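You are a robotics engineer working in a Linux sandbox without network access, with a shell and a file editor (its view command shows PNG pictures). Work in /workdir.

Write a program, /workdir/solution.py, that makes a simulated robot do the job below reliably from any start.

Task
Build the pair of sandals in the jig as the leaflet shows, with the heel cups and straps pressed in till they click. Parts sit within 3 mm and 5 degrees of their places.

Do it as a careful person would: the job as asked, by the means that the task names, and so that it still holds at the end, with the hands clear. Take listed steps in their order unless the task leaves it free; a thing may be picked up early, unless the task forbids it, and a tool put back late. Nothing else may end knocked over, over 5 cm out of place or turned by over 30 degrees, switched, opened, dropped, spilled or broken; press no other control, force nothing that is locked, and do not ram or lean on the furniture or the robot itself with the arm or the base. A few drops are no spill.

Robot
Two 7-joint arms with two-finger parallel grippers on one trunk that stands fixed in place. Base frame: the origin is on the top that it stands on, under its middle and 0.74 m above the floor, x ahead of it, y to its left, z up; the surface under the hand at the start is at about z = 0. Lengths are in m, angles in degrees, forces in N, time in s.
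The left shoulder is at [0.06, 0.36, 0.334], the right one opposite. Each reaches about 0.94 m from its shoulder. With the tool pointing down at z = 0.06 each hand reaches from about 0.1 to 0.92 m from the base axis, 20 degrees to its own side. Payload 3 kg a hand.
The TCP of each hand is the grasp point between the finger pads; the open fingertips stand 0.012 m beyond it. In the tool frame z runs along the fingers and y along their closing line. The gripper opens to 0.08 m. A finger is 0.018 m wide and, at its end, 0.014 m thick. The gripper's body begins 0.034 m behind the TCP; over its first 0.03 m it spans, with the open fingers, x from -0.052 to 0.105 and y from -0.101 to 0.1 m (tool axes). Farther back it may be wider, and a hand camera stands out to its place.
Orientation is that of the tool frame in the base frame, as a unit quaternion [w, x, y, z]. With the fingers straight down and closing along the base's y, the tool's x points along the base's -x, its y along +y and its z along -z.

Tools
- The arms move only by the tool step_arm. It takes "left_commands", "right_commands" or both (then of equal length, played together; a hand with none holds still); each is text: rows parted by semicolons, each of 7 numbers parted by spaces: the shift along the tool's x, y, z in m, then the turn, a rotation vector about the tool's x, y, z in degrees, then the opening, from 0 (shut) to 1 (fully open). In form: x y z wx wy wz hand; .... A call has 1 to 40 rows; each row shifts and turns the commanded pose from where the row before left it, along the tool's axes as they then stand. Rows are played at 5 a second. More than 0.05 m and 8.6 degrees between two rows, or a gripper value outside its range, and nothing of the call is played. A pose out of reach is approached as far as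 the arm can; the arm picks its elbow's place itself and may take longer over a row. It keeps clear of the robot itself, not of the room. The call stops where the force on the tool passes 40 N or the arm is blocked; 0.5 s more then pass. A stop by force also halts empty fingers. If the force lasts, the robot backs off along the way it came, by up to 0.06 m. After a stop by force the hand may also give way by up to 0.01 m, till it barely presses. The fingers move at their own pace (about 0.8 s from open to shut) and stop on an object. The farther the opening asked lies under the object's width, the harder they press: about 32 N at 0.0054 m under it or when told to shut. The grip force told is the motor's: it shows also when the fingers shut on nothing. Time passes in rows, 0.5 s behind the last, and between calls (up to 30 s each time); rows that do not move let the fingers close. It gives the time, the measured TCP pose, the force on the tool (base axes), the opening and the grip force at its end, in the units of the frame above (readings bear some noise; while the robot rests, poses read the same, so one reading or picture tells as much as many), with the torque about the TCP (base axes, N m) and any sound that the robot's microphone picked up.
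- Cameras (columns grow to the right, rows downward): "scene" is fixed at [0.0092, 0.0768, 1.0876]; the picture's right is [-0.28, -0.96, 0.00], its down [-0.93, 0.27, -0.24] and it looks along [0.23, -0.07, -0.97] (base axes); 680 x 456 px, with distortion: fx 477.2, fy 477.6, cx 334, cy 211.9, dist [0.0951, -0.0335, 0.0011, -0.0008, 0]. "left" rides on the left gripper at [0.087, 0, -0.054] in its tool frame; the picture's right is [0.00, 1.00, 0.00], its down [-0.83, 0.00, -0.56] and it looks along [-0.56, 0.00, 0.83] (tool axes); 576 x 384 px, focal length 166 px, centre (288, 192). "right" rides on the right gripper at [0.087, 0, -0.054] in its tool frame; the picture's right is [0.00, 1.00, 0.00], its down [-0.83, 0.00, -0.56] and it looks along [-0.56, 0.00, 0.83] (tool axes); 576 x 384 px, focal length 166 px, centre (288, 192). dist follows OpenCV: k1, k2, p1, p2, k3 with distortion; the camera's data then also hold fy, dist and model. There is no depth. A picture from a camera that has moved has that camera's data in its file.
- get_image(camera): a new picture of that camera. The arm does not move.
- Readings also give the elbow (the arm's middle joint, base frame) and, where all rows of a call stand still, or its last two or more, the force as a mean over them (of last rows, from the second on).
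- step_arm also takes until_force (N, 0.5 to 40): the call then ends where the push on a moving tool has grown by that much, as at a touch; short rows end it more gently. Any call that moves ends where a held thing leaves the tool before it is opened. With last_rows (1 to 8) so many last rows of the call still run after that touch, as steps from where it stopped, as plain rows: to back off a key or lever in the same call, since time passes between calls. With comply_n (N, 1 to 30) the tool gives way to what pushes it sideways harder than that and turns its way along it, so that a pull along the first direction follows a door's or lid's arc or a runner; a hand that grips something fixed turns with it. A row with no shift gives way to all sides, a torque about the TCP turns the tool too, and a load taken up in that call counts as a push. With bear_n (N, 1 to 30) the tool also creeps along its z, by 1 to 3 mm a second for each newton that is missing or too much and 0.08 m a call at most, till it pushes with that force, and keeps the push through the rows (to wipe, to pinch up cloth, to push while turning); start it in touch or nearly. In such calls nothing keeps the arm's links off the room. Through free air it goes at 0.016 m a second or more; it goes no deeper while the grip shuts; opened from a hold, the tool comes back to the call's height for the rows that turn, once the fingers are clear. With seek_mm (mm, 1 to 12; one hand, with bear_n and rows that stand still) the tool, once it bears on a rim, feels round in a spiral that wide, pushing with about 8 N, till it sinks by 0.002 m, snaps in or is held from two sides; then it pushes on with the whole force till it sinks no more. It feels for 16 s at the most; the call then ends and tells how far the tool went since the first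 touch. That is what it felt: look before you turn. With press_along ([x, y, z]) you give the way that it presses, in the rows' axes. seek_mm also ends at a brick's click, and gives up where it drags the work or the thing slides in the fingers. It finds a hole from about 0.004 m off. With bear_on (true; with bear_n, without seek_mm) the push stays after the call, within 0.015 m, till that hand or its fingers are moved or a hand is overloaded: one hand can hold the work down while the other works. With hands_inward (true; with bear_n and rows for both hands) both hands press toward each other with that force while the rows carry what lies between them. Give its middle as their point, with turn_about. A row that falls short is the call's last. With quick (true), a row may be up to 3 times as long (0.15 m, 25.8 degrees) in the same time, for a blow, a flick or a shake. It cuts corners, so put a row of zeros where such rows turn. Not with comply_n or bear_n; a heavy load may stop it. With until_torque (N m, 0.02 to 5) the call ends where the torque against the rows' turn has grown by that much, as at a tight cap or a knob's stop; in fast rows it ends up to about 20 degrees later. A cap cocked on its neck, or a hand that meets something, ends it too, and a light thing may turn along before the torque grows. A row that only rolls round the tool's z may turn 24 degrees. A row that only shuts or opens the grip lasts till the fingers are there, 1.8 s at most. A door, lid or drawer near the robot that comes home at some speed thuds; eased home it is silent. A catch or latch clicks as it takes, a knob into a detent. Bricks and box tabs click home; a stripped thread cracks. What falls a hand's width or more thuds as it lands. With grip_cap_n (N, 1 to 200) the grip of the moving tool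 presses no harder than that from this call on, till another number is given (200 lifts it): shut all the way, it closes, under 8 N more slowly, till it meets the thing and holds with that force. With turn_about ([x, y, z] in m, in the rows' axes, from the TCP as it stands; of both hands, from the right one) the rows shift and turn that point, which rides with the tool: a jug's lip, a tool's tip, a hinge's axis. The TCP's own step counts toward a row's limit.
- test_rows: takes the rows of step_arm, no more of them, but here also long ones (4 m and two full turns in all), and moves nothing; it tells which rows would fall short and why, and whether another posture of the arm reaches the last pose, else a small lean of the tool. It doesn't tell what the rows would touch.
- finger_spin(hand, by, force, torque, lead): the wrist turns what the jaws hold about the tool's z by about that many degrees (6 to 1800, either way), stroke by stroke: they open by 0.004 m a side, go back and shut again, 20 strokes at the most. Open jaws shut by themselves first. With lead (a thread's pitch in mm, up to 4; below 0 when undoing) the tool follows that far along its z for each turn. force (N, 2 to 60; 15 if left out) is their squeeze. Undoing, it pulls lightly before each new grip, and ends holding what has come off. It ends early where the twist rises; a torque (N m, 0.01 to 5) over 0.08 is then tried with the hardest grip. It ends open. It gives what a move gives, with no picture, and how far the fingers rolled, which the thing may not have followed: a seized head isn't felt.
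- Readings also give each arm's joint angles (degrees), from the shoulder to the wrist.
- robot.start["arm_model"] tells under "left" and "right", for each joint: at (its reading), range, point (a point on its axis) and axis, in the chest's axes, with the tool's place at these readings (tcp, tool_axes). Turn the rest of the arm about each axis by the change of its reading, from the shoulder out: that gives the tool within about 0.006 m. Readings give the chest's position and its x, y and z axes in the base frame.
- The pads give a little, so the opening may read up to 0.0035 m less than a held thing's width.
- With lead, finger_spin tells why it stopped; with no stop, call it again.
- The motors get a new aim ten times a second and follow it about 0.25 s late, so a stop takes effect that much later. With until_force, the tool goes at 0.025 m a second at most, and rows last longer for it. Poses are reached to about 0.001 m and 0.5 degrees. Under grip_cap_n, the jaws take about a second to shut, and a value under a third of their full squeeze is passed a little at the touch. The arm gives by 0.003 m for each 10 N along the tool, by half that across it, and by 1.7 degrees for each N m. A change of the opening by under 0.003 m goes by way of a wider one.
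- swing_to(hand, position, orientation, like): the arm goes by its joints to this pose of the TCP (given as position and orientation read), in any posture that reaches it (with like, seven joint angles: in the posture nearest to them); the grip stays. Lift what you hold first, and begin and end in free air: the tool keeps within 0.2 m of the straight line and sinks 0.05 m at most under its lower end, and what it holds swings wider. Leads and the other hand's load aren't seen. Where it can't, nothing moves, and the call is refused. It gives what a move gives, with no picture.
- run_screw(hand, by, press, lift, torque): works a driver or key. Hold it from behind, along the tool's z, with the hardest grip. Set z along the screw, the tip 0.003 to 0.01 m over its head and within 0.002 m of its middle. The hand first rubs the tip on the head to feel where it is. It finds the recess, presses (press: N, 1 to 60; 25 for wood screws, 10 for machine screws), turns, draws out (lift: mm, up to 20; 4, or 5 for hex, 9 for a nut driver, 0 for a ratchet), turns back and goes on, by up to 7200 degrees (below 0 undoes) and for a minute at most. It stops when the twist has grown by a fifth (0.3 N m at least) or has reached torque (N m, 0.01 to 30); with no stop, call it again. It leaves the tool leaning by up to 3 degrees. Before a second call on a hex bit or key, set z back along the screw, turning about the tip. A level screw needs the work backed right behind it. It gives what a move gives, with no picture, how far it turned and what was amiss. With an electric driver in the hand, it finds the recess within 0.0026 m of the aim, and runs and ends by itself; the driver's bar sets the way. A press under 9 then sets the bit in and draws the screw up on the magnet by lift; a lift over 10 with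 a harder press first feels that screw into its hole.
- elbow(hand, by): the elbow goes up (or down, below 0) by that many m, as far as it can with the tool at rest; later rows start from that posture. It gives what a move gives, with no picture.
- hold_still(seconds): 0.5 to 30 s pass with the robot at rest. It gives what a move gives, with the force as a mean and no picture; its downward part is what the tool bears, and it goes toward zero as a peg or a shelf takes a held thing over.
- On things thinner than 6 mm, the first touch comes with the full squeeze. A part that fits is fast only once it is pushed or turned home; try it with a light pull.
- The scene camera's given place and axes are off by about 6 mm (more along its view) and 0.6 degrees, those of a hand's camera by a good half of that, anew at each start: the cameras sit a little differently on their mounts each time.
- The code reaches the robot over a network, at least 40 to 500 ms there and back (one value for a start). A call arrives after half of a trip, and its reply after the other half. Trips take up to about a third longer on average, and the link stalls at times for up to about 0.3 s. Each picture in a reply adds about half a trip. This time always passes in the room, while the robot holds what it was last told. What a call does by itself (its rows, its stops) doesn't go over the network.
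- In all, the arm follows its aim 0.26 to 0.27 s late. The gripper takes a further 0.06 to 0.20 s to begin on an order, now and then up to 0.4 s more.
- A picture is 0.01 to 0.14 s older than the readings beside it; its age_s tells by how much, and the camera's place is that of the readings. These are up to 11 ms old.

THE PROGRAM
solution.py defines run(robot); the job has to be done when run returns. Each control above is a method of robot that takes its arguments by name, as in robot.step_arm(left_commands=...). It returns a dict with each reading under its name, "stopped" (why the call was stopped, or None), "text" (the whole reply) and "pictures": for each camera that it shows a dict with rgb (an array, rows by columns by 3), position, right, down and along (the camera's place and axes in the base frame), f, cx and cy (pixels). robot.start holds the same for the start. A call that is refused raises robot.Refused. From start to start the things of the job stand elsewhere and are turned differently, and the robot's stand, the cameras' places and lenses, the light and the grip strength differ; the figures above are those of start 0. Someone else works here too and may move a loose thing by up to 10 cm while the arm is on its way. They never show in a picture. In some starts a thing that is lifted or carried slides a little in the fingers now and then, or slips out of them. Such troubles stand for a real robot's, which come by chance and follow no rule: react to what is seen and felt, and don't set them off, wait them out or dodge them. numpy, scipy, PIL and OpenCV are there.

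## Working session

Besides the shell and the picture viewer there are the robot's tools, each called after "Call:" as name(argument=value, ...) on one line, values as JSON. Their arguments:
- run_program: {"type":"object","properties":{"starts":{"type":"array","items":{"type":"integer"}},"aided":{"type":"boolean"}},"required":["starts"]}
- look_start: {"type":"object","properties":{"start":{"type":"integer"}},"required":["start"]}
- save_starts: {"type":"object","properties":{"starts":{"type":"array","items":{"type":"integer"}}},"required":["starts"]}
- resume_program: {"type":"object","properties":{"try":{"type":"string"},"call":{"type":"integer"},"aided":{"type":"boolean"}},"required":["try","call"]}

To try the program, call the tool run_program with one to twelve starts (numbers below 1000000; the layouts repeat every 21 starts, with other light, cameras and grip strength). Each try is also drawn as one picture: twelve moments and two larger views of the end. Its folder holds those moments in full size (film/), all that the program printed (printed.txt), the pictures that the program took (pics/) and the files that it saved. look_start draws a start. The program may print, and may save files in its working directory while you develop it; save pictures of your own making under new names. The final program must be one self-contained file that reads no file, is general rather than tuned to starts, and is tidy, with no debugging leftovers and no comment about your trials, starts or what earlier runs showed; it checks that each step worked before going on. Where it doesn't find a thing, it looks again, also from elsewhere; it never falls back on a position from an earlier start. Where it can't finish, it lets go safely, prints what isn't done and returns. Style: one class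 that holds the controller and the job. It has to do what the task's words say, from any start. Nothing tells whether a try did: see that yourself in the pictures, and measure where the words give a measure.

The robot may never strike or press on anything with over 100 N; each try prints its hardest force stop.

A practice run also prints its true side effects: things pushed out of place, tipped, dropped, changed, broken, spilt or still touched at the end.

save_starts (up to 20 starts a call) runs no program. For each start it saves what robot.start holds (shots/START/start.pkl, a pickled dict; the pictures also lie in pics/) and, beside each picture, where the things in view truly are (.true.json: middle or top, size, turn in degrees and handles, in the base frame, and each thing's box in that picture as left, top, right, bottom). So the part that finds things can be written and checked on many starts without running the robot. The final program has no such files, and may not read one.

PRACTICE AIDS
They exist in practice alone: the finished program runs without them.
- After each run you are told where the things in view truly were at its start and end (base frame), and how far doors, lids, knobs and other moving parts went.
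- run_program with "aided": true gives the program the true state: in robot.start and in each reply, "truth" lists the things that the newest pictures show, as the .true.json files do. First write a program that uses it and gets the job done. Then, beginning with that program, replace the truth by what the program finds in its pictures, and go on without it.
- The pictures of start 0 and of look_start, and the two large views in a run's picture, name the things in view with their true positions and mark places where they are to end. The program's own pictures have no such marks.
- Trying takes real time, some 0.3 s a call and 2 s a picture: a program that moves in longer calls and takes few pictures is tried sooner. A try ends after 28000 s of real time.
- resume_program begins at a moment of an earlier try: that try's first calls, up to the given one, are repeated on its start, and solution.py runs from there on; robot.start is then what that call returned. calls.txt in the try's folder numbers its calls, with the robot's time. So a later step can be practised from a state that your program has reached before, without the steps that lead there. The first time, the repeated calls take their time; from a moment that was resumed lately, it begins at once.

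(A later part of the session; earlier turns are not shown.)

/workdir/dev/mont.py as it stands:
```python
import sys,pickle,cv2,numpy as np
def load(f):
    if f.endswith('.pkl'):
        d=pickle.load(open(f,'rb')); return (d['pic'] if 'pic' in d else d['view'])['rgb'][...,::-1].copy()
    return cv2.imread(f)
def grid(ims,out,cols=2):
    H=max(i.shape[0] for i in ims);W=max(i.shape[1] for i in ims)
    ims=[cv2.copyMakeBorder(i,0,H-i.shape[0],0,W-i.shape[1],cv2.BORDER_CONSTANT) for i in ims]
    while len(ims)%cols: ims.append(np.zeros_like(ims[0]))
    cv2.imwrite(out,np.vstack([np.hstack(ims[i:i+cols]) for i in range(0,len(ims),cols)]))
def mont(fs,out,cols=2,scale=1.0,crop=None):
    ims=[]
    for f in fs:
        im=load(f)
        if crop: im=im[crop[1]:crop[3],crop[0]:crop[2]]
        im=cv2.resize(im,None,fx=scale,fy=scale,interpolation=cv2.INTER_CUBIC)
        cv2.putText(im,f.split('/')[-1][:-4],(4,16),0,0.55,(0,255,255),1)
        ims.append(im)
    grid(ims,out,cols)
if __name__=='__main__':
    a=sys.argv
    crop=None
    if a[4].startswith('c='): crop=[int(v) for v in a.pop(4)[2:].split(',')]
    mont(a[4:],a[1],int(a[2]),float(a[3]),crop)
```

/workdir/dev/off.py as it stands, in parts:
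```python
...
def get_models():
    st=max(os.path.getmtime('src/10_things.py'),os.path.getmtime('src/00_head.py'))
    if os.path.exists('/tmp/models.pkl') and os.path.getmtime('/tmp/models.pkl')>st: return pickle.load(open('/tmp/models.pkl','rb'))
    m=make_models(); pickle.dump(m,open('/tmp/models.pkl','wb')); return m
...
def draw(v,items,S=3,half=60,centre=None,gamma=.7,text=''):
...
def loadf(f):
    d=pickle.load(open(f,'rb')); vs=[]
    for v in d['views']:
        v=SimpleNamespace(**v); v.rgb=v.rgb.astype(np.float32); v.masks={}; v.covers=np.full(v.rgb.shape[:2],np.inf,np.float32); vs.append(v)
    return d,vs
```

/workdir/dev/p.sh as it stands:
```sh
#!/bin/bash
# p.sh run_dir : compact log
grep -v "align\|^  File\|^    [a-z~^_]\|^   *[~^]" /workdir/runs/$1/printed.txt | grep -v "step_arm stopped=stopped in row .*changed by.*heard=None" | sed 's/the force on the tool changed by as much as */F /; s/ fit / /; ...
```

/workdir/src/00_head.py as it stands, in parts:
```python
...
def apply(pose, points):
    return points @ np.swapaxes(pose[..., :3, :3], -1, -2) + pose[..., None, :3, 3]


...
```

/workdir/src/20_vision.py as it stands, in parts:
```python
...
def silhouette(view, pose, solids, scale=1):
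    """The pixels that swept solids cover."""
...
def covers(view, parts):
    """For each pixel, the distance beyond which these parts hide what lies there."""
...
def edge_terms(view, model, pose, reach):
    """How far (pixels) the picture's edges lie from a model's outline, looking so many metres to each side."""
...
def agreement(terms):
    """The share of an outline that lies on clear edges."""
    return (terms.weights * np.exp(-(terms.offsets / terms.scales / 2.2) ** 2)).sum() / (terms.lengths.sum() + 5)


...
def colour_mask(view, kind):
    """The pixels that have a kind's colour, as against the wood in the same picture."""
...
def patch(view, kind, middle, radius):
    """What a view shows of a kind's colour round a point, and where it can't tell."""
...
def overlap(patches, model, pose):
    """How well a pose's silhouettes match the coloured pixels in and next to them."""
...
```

```bash
cd /workdir; dev/p.sh 026_start13 180 | sed -n '/==== right cushion/,/==== left toe/p'
```

```text
==== right cushion from call 255
 382 c255 pick plan right 12 62.1 onward 44.98 width 0.02424 tool z [-0.0006 -0.0012 -1. ]
 393 c260 f057 right cushion 0.8074 doubt 0.9316 moved 1.014 [-114.9 -154.7 17.2 -0.1 0. 0.4]
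 398 c263 gripped right 0.0239 0.02424 [-0.0002 0.0001 0.0006 0.0017 0.0007 -0. ] [0.3, -0.5, 0.6]
 402 c266 f058 right cushion 0.7957 doubt 2.818 moved 0.6909 [-115.1 -155.5 81.2 0.5 -0.8 0.5]
 411 c273 f059 right cushion 0.7766 doubt 3.091 moved 0.554 [-63.2 -51.6 60. -0.1 -0.1 -59.8]
 411 c273 f060 right footbed 0.862 doubt 0.4448 moved 1.072 [-0.2 -52.6 36.3 -0. -0.1 -0.6]
 414 c276 f061 right cushion 0.8247 doubt 3.01 moved 0.9226 [-63.8 -51.4 44.2 -1.2 1.9 -60.3]
 414 c276 f062 right footbed 0.8923 doubt 0.6856 moved 0.3215 [-0.2 -52.8 36.1 0. -0.2 -0.6]
 416 c279 f063 right cushion 0.8283 doubt 2.72 moved 0.9694 [-64.1 -51.2 44.7 0. 0.9 -60.5]
 416 c279 f064 right footbed 0.862 doubt 0.6695 moved 0.3554 [-0.1 -52.8 36. 0.1 -0.2 -0.8]
 419 c281 lowered row 4 (right hand): 5.337 [0.0916 -0.6776] [0.1, -0.2, 1.4] 
 423 c285 f065 right cushion 0.5737 doubt 0.8938 moved 0.3878 [-63.2 -51.6 35.8 0.2 -0.2 -60.8]
 423 c285 f066 right cushion 0.8385 doubt 3.835 moved 4.52 [-59.8 -51.7 38.1 -0. -0. -0.4]
 428 c288 touched 4.614
 430 c289 pushed row 5 (right hand): 2.249 [0.0, 0.4, 0.0] 
 430 c289 standing 4.323
 433 c293 f067 right cushion 0.5704 doubt 0.8439 moved 0.132 [-63.2 -51.1 35.8 0.1 -0.2 -0.8]
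 433 c293 f068 right cushion 0.8625 doubt 4.829 moved 2.595 [-60.7 -51.6 37.7 0.8 -6.1 -60.3]
 438 c296 touched 4.814
 440 c297 pushed None 1.824 [-1.0, 0.4, 0.8] 
 440 c297 standing 2.129
 442 c301 f069 right cushion 0.8356 doubt 0.7492 moved 0.4029 [-62.9 -51.6 35.8 0.1 -0.2 -0.8]
 448 c304 touched 0.9148
 448 c304 standing 0.9148
 451 c308 f070 right cushion 0.8566 doubt 0.7256 moved 0.401 [-62.8 -51.5 35.8 0.1 -0.2 -0.8]
The right cushion is in place.
==== left heel cup from call 308
 463 c316 f071 left heel cup 0.7676 doubt 0.4728 moved 1.552 [-114.4 230.2 29.3 -0.2 0.4 0.6]
 463 c316 pick plan right 42 68.87 onward 25.6 width 0.0453 tool z [-0.2662 -0.0059 -0.9639]
 472 c321 f072 left heel cup 0.687 doubt 0.5837 moved 1.029 [-114.5 230.9 28.8 -0.1 0.4 -0.1]
 478 c325 gripped right 0.0451 0.0453 [0.0002 0.0006 0.0007 0.0007 0.0006 -0.0013] [-0.7, 0.0, 0.5]
 482 c328 f073 left heel cup 0.7747 doubt 0.5357 moved 1.214 [-113.8 230.7 92.1 0.1 0. 0.2]
 489 c334 f074 left heel cup 0.5903 doubt 0.5546 moved 0.6468 [-66.4 52. 78.2 0.1 0.2 -0.2]
 489 c334 f075 left footbed 0.8356 doubt 0.3278 moved 1.448 [-0.4 53.2 37. -0.1 0.3 -0.3]
 492 c337 f076 left heel cup 0.5846 doubt 0.6059 moved 0.7841 [-66.1 52.9 62.9 0. 0.8 -0.2]
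 492 c337 f077 left footbed 0.8558 doubt 0.3704 moved 0.4424 [-0.3 53.1 36.9 -0.1 0.2 -0.2]
 496 c338 lowered None 0.8186 [0.2494 -0.1967] [1.1, 0.6, -0.4] 
 c339 step_arm stopped=None heard=S
 497 c339 pushed None -1.693 [0.8, -0.5, 3.4] S
 501 c343 f078 left heel cup 0.5785 doubt 0.3984 moved 0.4639 [-66. 52.6 41.7 -0. 0.1 -0.2]
The left heel cup is in place.
==== right heel cup from call 343
 513 c349 f079 right heel cup 0.7675 doubt 0.4036 moved 0.9067 [-135.1 -456.1 18.3 0.9 0.9 -129.6]
 513 c349 pick plan left 82 89.43 onward 43.53 width 0.0453 tool z [-0.1583 -0.1821 -0.9704]
 527 c355 f080 right heel cup 0.7973 doubt 0.7241 moved 1.382 [-135.6 -457. 17.5 0.6 0.6 -129.4]
Trying again: the fingers met something on their way to the heel cup.
 pick:1443 <- complete:1691
 551 c370 f081 right heel cup 0.7836 doubt 0.3095 moved 1.122 [-135.4 -456.2 17.9 0.6 1.1 -129.7]
 551 c370 pick plan left 38 98.16 onward 57.97 width 0.0453 tool z [-0.1632 -0.1824 -0.9696]
 563 c375 f082 right heel cup 0.8016 doubt 0.6698 moved 1.107 [-135.6 -456.9 17.5 0.5 0.7 -129.3]
Trying again: the fingers met something on their way to the heel cup.
 pick:1443 <- complete:1691
 587 c388 f083 right heel cup 0.6836 doubt 0.4043 moved 1.247 [-135.2 -456. 18.1 0.6 0.5 -129.5]
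 587 c388 pick plan left 164 107.7 onward 61.53 width 0.0453 tool z [-0.1601 -0.1896 -0.9687]
 605 c395 f084 right heel cup 0.8152 doubt 0.6706 moved 1.536 [-135.7 -457.1 17.7 0.4 0.3 -129.1]
Trying again: the fingers met something on their way to the heel cup.
 pick:1443 <- complete:1691
 634 c410 f085 right heel cup 0.7706 doubt 0.434 moved 1.651 [-135.2 -456.1 18.4 -0. -0.3 -129.4]
 634 c410 pick plan left 81 107.9 onward 47.91 width 0.0453 tool z [-0.3147 -0.3904 -0.8652]
 647 c416 f086 right heel cup 0.6967 doubt 0.6382 moved 0.7505 [-135. -456.6 18.7 -0.2 -0.1 -129.4]
 652 c419 gripped left 0.045 0.0453 [-0. 0.0002 0.0005 0.002 -0.0027 0.005 ] [-0.3, 0.2, -0.1]
 657 c422 f087 right heel cup 0.8275 doubt 0.8844 moved 0.9818 [-134.3 -456.9 82.9 1.3 0.7 -129.2]
 refused c426 swing_to it found no way there; nothing moved [-43. -30. 102. 159. -49. -2. -67.]
 677 c434 f088 right heel cup 0.6795 doubt 0.6308 moved 2.135 [-67. -51.7 76.7 0.4 -1. -0.9]
 677 c434 f089 right footbed 0.7753 doubt 0.2544 moved 1.221 [0.3 -52.5 35.9 0.1 -0.2 -0.3]
 679 c437 f090 right heel cup 0.6798 doubt 0.6229 moved 0.9339 [-65.6 -51.8 62.6 -0.3 -0.5 0.3]
 679 c437 f091 right footbed 0.788 doubt 0.2684 moved 0.3327 [0.6 -52.4 35.9 0.1 -0.2 -0.2]
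 c438 step_arm stopped=row 11 (left hand): F heard=S
 684 c438 lowered row 11 (left hand): 0.4915 [-0.2171 0.4379] [-1.3, 0.9, 3.5] S
 686 c439 pushed row 5 (left hand): 0.3922 [-0.7, 0.0, 0.4] S
 689 c443 f092 right heel cup 0.6886 doubt 0.3935 moved 0.5823 [-65.6 -50.9 40.7 0. -0.2 -0.1]
The right heel cup is in place.
==== left instep strap from call 443
 703 c451 f093 left instep strap 0.7859 doubt 0.3873 moved 0.4658 [-182.2 48.4 12.5 17.5 74.8 -13.7]
 703 c451 pick plan left 659 298.3 onward inf width 0.004333 tool z [0.4871 -0.0359 -0.8726]
 721 c457 f094 left instep strap 0.7902 doubt 0.5968 moved 0.638 [-181.7 48.3 12.7 17.5 74.7 -13.5]
 726 c460 gripped left 0.0036 0.004333 [0.0002 0.0004 -0.0001 0.0003 0.0026 -0.0025] [0.0, 0.3, 0.9]
 730 c463 f095 left instep strap 0.7758 doubt 0.651 moved 1.079 [-181.3 47.7 66.4 16.9 75.1 -12.8]
 730 c463 offers 198 128.5
 745 c469 f096 left instep strap 0.813 doubt 0.32 moved 1.129 [1.7 -65.7 179.9 -16.1 101.1 -100.8]
 745 c469 pick plan right 175 68.19 onward 22.41 width 0.02 tool z [-0.5607 0.8239 -0.0824]
 757 c475 f097 left instep strap 0.7875 doubt 0.3148 moved 0.5788 [2.1 -65.9 180. -16.3 101. -101.6]
 763 c478 gripped right 0.0192 0.02 [-0.0002 0.0004 0.0003 0.0018 0.0016 0.0012] [0.7, 0.4, 0.1]
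 766 c481 f098 left instep strap 0.724 doubt 1.393 moved 3.55 [1.2 -64.5 178.6 -14.9 98.8 -103.7]
 777 c489 f099 left instep strap 0.8324 doubt 0.8534 moved 2.431 [10.5 55.8 78.9 -2. 0.1 -0.7]
 777 c489 f100 left footbed 0.8121 doubt 0.3631 moved 1.06 [0. 52.3 36.8 -0.2 0.2 -0.1]
 779 c492 f101 left instep strap 0.8585 doubt 0.933 moved 0.7268 [10.9 55.9 63.2 -0.8 0.5 0.2]
 779 c492 f102 left footbed 0.7944 doubt 0.3495 moved 0.2224 [0.2 52.3 36.9 -0.3 0.2 -0. ]
 784 c493 lowered None 1.225 [0.5421 0.1367] [0.2, 0.5, 0.3] S
 c494 step_arm stopped=row 6 (right hand): F heard=S
 786 c494 pushed row 6 (right hand): -0.07368 [0.6, 0.6, 0.8] S
 789 c498 f103 left instep strap 0.7963 doubt 0.4657 moved 0.2885 [11.3 56.2 41.8 -0.3 0.2 0.1]
The left instep strap is in place.
==== right instep strap from call 498
 refused c503 swing_to it found no way there; nothing moved [-40. 21. 106. 148. -20. 86. -135.]
 804 c507 f104 right instep strap 0.8293 doubt 0.3233 moved 0.7705 [-203.5 -210.9 10. -43.1 -82.6 -42.7]
 804 c507 pick plan left 702 275 onward inf width 0.003816 tool z [-0.1183 0.2251 -0.9671]
 826 c516 f105 right instep strap 0.6853 doubt 0.5761 moved 0.6362 [-203.6 -210.4 10.2 -43.1 -82.7 -42.6]
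 831 c519 gripped left 0.0035 0.003816 [-0.0004 0.0003 0.0008 0.0024 -0.0039 0.001 ] [-0.3, -0.3, -0.1]
 834 c522 f106 right instep strap 0.6853 doubt 0.6344 moved 1.016 [-204.2 -210.7 73.7 -42.2 -82.2 -42.5]
 834 c522 offers 204 127.1
 849 c528 f107 right instep strap 0.7461 doubt 0.314 moved 1.53 [-59.9 -43.5 203.7 82.3 -51. 110.6]
 849 c528 pick plan right 176 63.11 onward 22.96 width 0.02 tool z [-0.7651 0.5974 -0.2401]
 859 c532 f108 right instep strap 0.838 doubt 0.412 moved 1.255 [-59.8 -44.6 203.3 82.2 -51.3 110.1]
 865 c535 gripped right 0.0197 0.02 [0.0002 0.0005 -0.0004 0.0028 -0.0031 -0.0001] [-0.4, -0.1, 1.7]
 868 c538 f109 right instep strap 0.8566 doubt 1.256 moved 2.387 [-60.3 -42.6 202. 82.3 -51.1 110.2]
 878 c545 f110 right instep strap 0.8165 doubt 0.8672 moved 2.464 [9.8 -56.1 77.7 -0.5 1.7 -179.8]
 878 c545 f111 right footbed 0.8367 doubt 0.4352 moved 1.456 [-0.6 -52. 36.5 0. -0.1 -0.1]
 880 c548 f112 right instep strap 0.8136 doubt 1.448 moved 1.211 [10.7 -55.5 62.1 -0.5 1.8 179.7]
 880 c548 f113 right footbed 0.808 doubt 0.4216 moved 0.5737 [-0.7 -51.7 36.8 -0. 0. -0.1]
 883 c551 f114 right instep strap 0.8136 doubt 1.313 moved 0.798 [10.5 -55.8 63.4 0.3 0.9 179.6]
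 883 c551 f115 right footbed 0.815 doubt 0.4511 moved 0.2652 [-0.7 -51.9 36.8 -0.1 0.1 -0. ]
 c552 step_arm stopped=None heard=S
 887 c552 lowered None 0.1611 [0.7438 -0.2148] [0.6, 0.7, 0.7] S
 888 c553 pushed None 0.06086 [-1.8, -3.6, 11.0] S
 892 c557 f116 right instep strap 0.8383 doubt 0.4604 moved 0.7454 [11. -55.5 41.8 -0.2 -0.1 -179.9]
The right instep strap is in place.
==== left toe strap from call 557
```

```bash
cd /workdir; python3 dev/mont.py v/a.png 2 1.0 runs/026_start19/f07[48].jpg runs/026_start19/f08[157].jpg runs/026_start13/f07[48].jpg runs/026_start13/f06[67].jpg; export OMP_NUM_THREADS=1 OPENBLAS_NUM_THREADS=1; cat > /tmp/t8.py <<'E'
exec(open('dev/off.py').read())
ms=get_models()
for f in sorted(glob.glob('runs/026_*/f*.pkl')):
    d,vs=loadf(f)
    if d['kind']!='heel cup' or not vs: continue
    m=ms[d['kind'],d['side']]
    ps=[SimpleNamespace(model=ms[k,sd],pose=p) for k,sd,p,kn in d['parts'] if kn and (k,sd)!=(d['kind'],d['side'])]
    for v in vs: v.covers=covers(v,ps)
    pose=d['to']; pa=[patch(v,m.kind,apply(pose,m.middle[None])[0],.07) for v in vs]
    print(f,'edges',[round(agreement(edge_terms(v,m,pose,.001)),2) for v in vs],'overlap',[round(overlap([p],m,pose),2) for p in pa])
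E
python3 /tmp/t8.py
```

```text
runs/026_start0/f013.pkl edges [np.float64(0.8), np.float64(0.77), np.float64(0.72)] overlap [np.float64(0.14), np.float64(0.46), np.float64(0.59)]
runs/026_start0/f014.pkl edges [np.float64(0.6), np.float64(0.73), np.float64(0.73)] overlap [np.float64(0.35), np.float64(0.58), np.float64(0.54)]
runs/026_start13/f074.pkl edges [np.float64(0.53), np.float64(0.69)] overlap [np.float64(0.52), np.float64(0.52)]
runs/026_start13/f076.pkl edges [np.float64(0.55), np.float64(0.69)] overlap [np.float64(0.55), np.float64(0.44)]
runs/026_start13/f078.pkl edges [np.float64(0.63), np.float64(0.81)] overlap [np.float64(0.35), np.float64(0.44)]
runs/026_start19/f074.pkl edges [np.float64(0.75), np.float64(0.8)] overlap [np.float64(0.44), np.float64(0.3)]
runs/026_start19/f078.pkl edges [np.float64(0.39), np.float64(0.75)] overlap [np.float64(0.01), np.float64(0.45)]
runs/026_start19/f079.pkl edges [np.float64(0.5), np.float64(0.36)] overlap [np.float64(0.02), np.float64(0.39)]
runs/026_start19/f080.pkl edges [np.float64(0.77), np.float64(0.0)] overlap [np.float64(0.46), np.float64(0.0)]
runs/026_start19/f081.pkl edges [np.float64(0.45), np.float64(0.77)] overlap [np.float64(0.36), np.float64(0.46)]
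runs/026_start19/f083.pkl edges [np.float64(0.51), np.float64(0.79)] overlap [np.float64(0.52), np.float64(0.37)]
runs/026_start19/f085.pkl edges [np.float64(0.57), np.float64(0.78)] overlap [np.float64(0.33), np.float64(0.36)]
runs/026_start19/f086.pkl edges [np.float64(0.59), np.float64(0.8)] overlap [np.float64(0.33), np.float64(0.36)]
runs/026_start19/f087.pkl edges [np.float64(0.63), np.float64(0.82)] overlap [np.float64(0.46), np.float64(0.26)]
runs/026_start9/f015.pkl edges [np.float64(0.24), np.float64(0.31), np.float64(0.33)] overlap [np.float64(0.4), np.float64(0.37), np.float64(0.48)]
runs/026_start9/f016.pkl edges [np.float64(0.39), np.float64(0.4), np.float64(0.4)] overlap [np.float64(0.47), np.float64(0.42), np.float64(0.69)]
runs/026_start9/f066.pkl edges [np.float64(0.53), np.float64(0.61)] overlap [np.float64(0.62), np.float64(0.67)]
runs/026_start9/f067.pkl edges [np.float64(0.55)] overlap [np.float64(0.61)]
runs/026_start9/f076.pkl edges [np.float64(0.65)] overlap [np.float64(0.56)]
```

View /workdir/v/a.png

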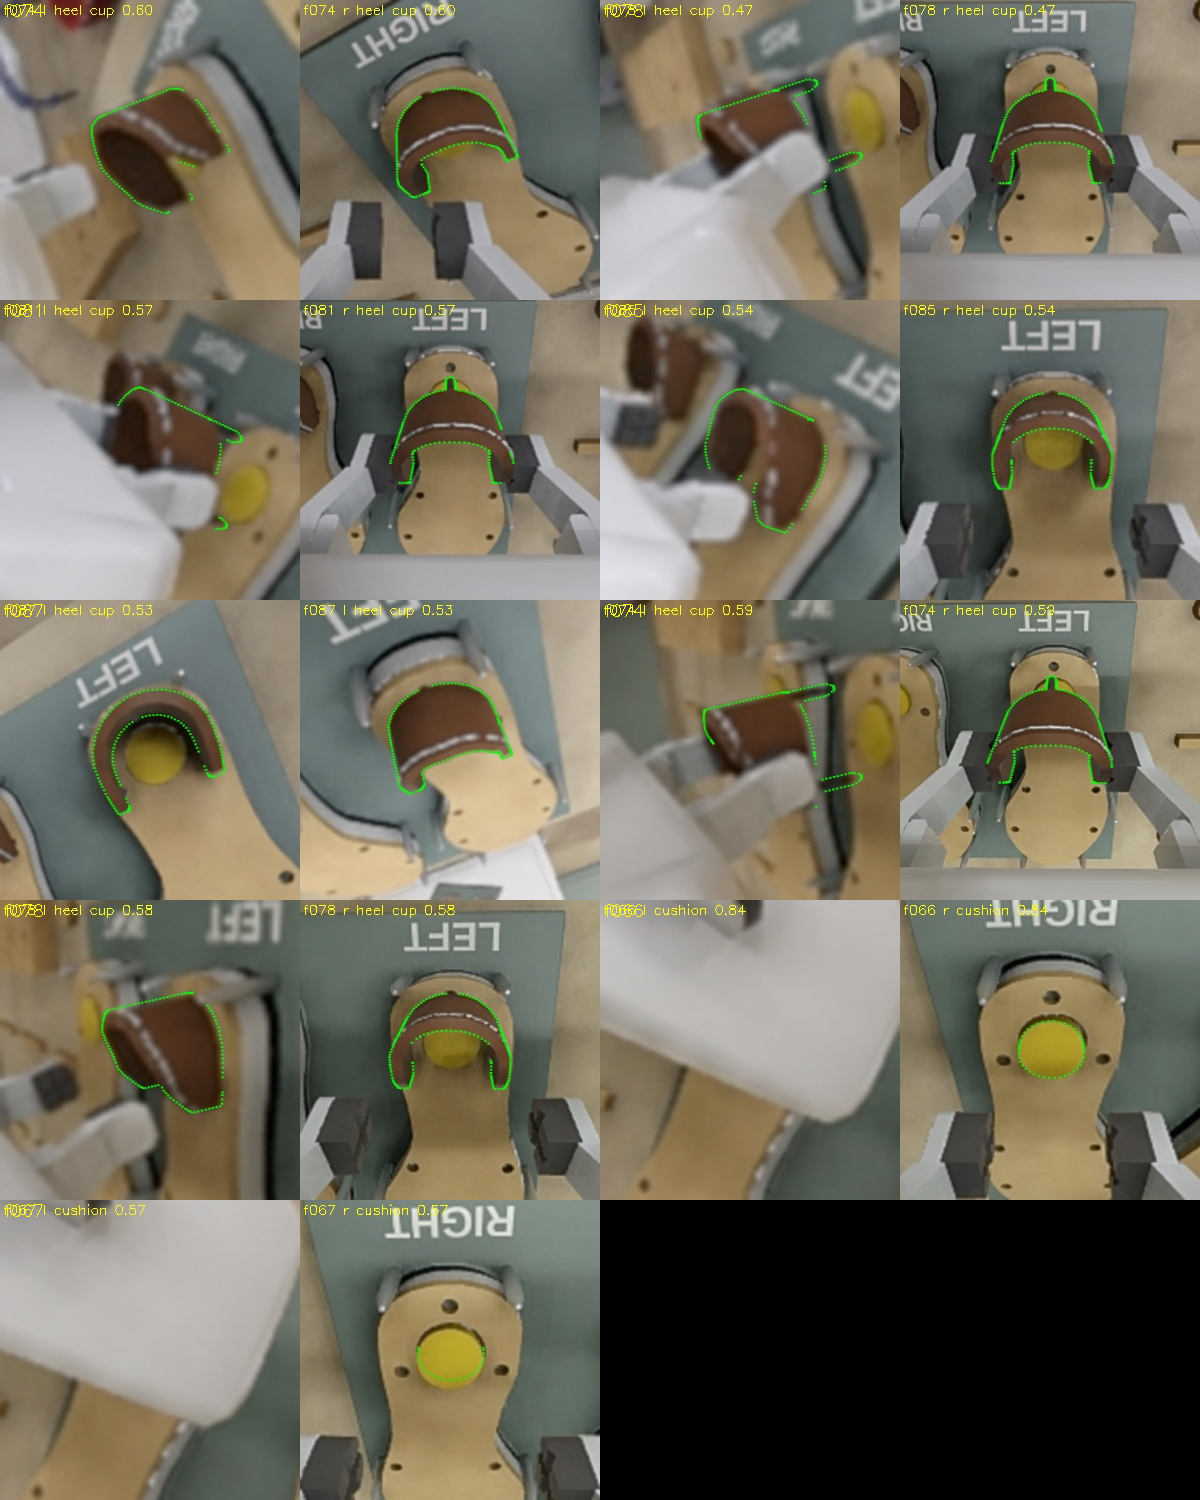

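```bash
cd /workdir; export OMP_NUM_THREADS=1 OPENBLAS_NUM_THREADS=1; cat > /tmp/t9.py <<'E'
exec(open('dev/off.py').read())
ms=get_models(); ims=[]
for f in ['026_start19/f078','026_start19/f085','026_start19/f074','026_start13/f078','026_start0/f013']:
    d,vs=loadf('runs/%s.pkl'%f); m=ms[d['kind'],d['side']]
    for v in vs[:2]:
        a=draw(v,[],3,40,apply(d['to'],m.middle[None])[0]); mask=colour_mask(v,'heel cup'); sc=colour_mask(v,'instep strap')
        red,green,blue=np.moveaxis(np.log(cv2.GaussianBlur(v.rgb,(0,0),.6)+6),-1,0); w=red-blue>=min(.2,np.percentile(red-blue,90)); rn=red+.55*blue-1.55*green
        sil=cv2.erode(silhouette(v,d['to'],m.solids),np.ones((3,3)))>0
        print(f,v.hand,'wood %.2f'%np.median(rn[w]),'cup',np.percentile(rn[sil]-np.median(rn[w]),[10,25,50,75,90,98]))
        v.rgb=np.dstack([sc*255,mask*255,mask*0]).astype(np.float32); b=draw(v,[],3,40,apply(d['to'],m.middle[None])[0]); ims.append(np.vstack([a,b]))
cv2.imwrite('v/a.png',np.vstack([np.hstack(ims[:5]),np.hstack(ims[5:])]))
E
python3 /tmp/t9.py
```

```text
026_start19/f078 left wood 0.00 cup [0.   0.01 0.14 0.25 0.28 0.3 ]
026_start19/f078 right wood 0.01 cup [0.08 0.16 0.22 0.24 0.26 0.28]
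026_start19/f085 left wood 0.02 cup [0.12 0.16 0.21 0.24 0.26 0.28]
026_start19/f085 right wood 0.01 cup [0.07 0.13 0.19 0.23 0.25 0.27]
026_start19/f074 left wood -0.00 cup [0.08 0.14 0.2  0.25 0.27 0.31]
026_start19/f074 right wood 0.01 cup [0.07 0.15 0.22 0.25 0.26 0.28]
026_start13/f078 left wood -0.01 cup [0.09 0.15 0.23 0.28 0.3  0.33]
026_start13/f078 right wood -0.05 cup [0.09 0.14 0.2  0.23 0.25 0.29]
026_start0/f013 right wood -0.01 cup [0.1  0.12 0.15 0.16 0.17 0.19]
026_start0/f013 right wood -0.01 cup [0.08 0.13 0.19 0.29 0.35 0.4 ]
```

View /workdir/v/a.png

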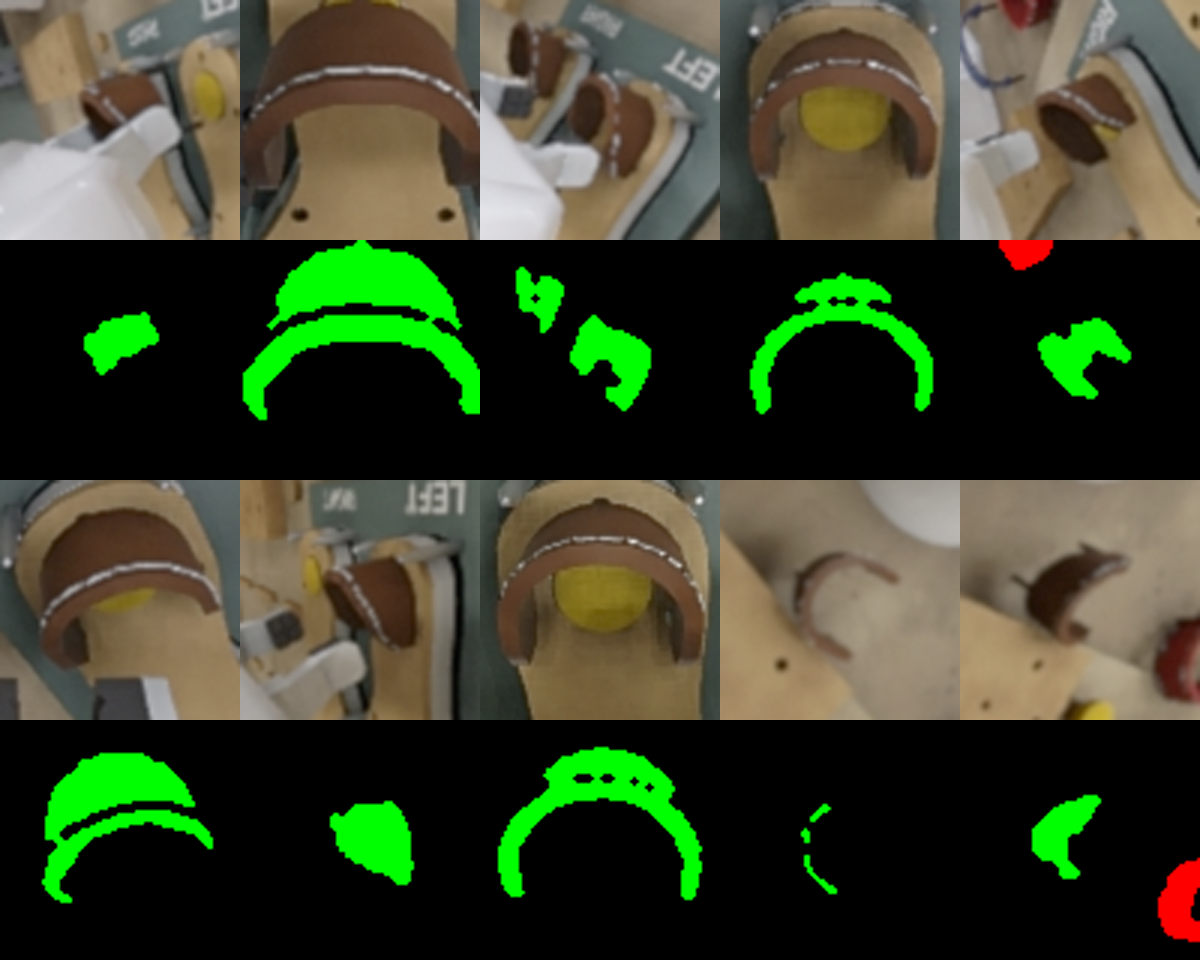

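```bash
cd /workdir; ls; wc -l src/*.py dev/*.py; cat dev/mk.sh; cat dev/sub.py; cat dev/log.py
```

```text
dev
pics
runs
shots
solution.py
src
start0
v
   208 src/00_head.py
   243 src/10_things.py
   411 src/20_vision.py
   326 src/30_motion.py
   570 src/40_job.py
    14 dev/a1.py
    58 dev/base.py
    31 dev/c1.py
    24 dev/crop.py
    13 dev/e1.py
    29 dev/e2.py
    40 dev/e3.py
   107 dev/e4.py
    26 dev/geo.py
    13 dev/guard.py
    21 dev/k1.py
    71 dev/kin.py
    16 dev/layouts.py
    65 dev/log.py
    18 dev/m1.py
    57 dev/m2.py
    57 dev/m2b.py
    16 dev/m3.py
    22 dev/m4.py
    42 dev/m5.py
    48 dev/m6.py
    25 dev/mock.py
    24 dev/mont.py
    51 dev/off.py
    40 dev/p1.py
    26 dev/p2.py
    25 dev/p3.py
    30 dev/p4.py
     9 dev/plot.py
   110 dev/proto.py
   123 dev/shapefit.py
    14 dev/sub.py
    43 dev/x1.py
    33 dev/x2.py
    19 dev/x3.py
  3118 total
#!/bin/bash
# mk.sh limit [extra files]
cd /workdir; L=$1; shift
(cat src/*.py dev/log.py "$@"; echo "LIMIT_S = $L"; cat dev/guard.py) > solution.py; python3 -c "import solution"
import re
T='/workdir/src/10_things.py';V='/workdir/src/20_vision.py';M='/workdir/src/30_motion.py';J='/workdir/src/40_job.py';H='/workdir/src/00_head.py';L='/workdir/dev/log.py'
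def sub(f,a,b,n=1):
    s=open(f).read(); assert s.count(a)>=1,(f,a)
    if n==1: assert s.count(a)==1,(f,a,s.count(a))
    open(f,'w').write(s.replace(a,b))
def swap(f,name,new):
    """replace a whole def (method or function)"""
    s=open(f).read(); m=re.search(r'^( *)def %s\('%name,s,re.M); assert m,name
    ind=m.group(1); e=re.search(r'\n\n+(?=%s\S|\Z)'%(' {0,%d}'%len(ind)),s[m.start():])
    # skip blank lines inside the body
    pos=m.start(); 
    for e in re.finditer(r'\n\n+(?= {0,%d}\S)|\n*\Z'%len(ind),s[pos:]): break
    open(f,'w').write(s[:pos]+new.strip('\n')+s[pos+e.start():])


import pickle as _pk, time as _tm, traceback as _tb
np.set_printoptions(precision=4, suppress=True, linewidth=200)
_n = [0]; _t0 = _tm.time()
def _draw(v, model, pose, text):
    c = apply(pose, model.middle[None])[0]; half = int(np.clip((.12 if model.kind in SOLES else .06) * v.focal / max(in_camera(v, c)[2], .03), 30, 190))
    u0 = np.clip(np.round(project(v, c)).astype(int) - half, 0, v.size - 2 * half); S = 150 / half
    im = cv2.resize((255 * (np.clip(v.rgb[u0[1]:u0[1] + 2 * half, u0[0]:u0[0] + 2 * half, ::-1], 0, 255) / 255.) ** .7).astype(np.uint8), (300, 300), interpolation=cv2.INTER_CUBIC)
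    for q in np.clip((outline(v, model, pose)[2] - u0 + .5) * S - .5, -99, 999): cv2.circle(im, tuple(int(x) for x in np.round(q * 16)), 8, (0, 255, 0), -1, cv2.LINE_AA, 4)
    cv2.putText(im, text, (3, 14), 0, .45, (0, 255, 255), 1)
    return im
def _note(s, *a, part=None, fit=None):
    tag = ''
    if fit is not None:
        _n[0] += 1; tag = 'f%03d' % _n[0]
        vs = s.views if len(s.views) <= 3 else nearest(s.views, fit.pose[:3, 3])
        if vs: cv2.imwrite(tag + '.jpg', np.hstack([_draw(v, part.model, fit.pose, '%s %s %s %.2f' % (tag, v.hand[0], part.kind, fit.score)) for v in vs]))
        if fit.score < .62 or KEEP:
            with open(tag + '.pkl', 'wb') as f: _pk.dump({'views': [{k: (np.round(x).astype(np.uint8) if k == 'rgb' else x) for k, x in vars(v).items() if k not in ('masks', 'covers', 'fixed')} for v in vs], 'kind': part.kind, 'side': part.side, 'from': part.pose, 'to': fit.pose, 'jig': s.jig, 'parts': [(p.kind, p.side, p.pose, p.known) for p in s.parts]}, f)
        a += (np.round(vector_of(inv(s.jig) @ fit.pose) * [1e3, 1e3, 1e3, 57.3, 57.3, 57.3], 1),)
    print('%5.0f c%d %s' % (s.state['time_s'], _calls[0], tag), *['%.4g' % x if isinstance(x, float) else ' '.join(x.split())[:30] if isinstance(x, str) else x for x in a], flush=True)
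SandalMaker.note = _note
_calls = [0]
class _Counted:
    def __init__(s, r): s._r = r; s.start = r.start; s.Refused = r.Refused
    def __getattr__(s, k):
        def call(**a):
            _calls[0] += 1
            try: out = getattr(s._r, k)(**a)
            except s._r.Refused as e: print('      refused c%d' % _calls[0], k, str(e)[:110], np.round(a.get('like', []))); raise
            if out.get('stopped') or out.get('heard'): print('      c%d %s stopped=%s heard=%s' % (_calls[0], k, str(out.get('stopped'))[:75], out.get('heard')))
            return out
        return call
KEEP = False
TROUBLES = 9
_troubles = [0]
_back_off, _complete, _prepare = SandalMaker.back_off, SandalMaker.complete, SandalMaker.prepare
def _counted_back_off(s):
    _troubles[0] += 1
    print('      ' + ' <- '.join('%s:%d' % (f.name, f.lineno) for f in _tb.extract_tb(__import__('sys').exc_info()[2])[::-1][:5]))
    if _troubles[0] >= TROUBLES: raise SystemError('too many troubles')
    _back_off(s)
def _saved_complete(s, part):
    if not s.is_home(part):
        keep = {k: v for k, v in vars(s).items() if k not in ('robot', 'views', 'state', 'parts', 'jig_model')}
        keep['readings'] = {k: v for k, v in s.state.items() if k.startswith(('left_', 'right_', 'time'))}
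        keep['parts'] = [{k: v for k, v in vars(p).items() if k != 'model'} for p in s.parts]
        with open('state_%d.pkl' % _calls[0], 'wb') as f: _pk.dump(keep, f)
        print('==== %s %s from call %d' % (part.side, part.kind, _calls[0]))
    _complete(s, part)
def _resumed(s):
    if s.state['time_s'] < 5: return _prepare(s)
    import glob
    def miss(f):
        r = _pk.load(open(f, 'rb')).get('readings')
        return 1e9 if r is None else sum(np.abs(np.array(r[h + '_joint angles']) - s.joints(h)).max() for h in HANDS) + .1 * abs(r['time_s'] - s.state['time_s'])
    RESUME = min(glob.glob('/workdir/runs/*/state_*.pkl'), key=miss); print('resuming', RESUME, miss(RESUME))
    keep = _pk.load(open(RESUME, 'rb'))
    for p, k in zip(s.parts, keep.pop('parts')):
        k.pop('failures'); vars(p).update(k)
    keep.pop('readings'); vars(s).update(keep); s.choose_rests(); [setattr(p, 'pressed', True) for p in s.parts if p.known and apart(p.model, p.pose, s.seat(p)) < .003]; _calls[0] = int(RESUME[:-4].split('_')[-1])
SandalMaker.back_off, SandalMaker.complete, SandalMaker.prepare = _counted_back_off, _saved_complete, _resumed
def run(robot):
    SandalMaker(_Counted(robot)).run()
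```

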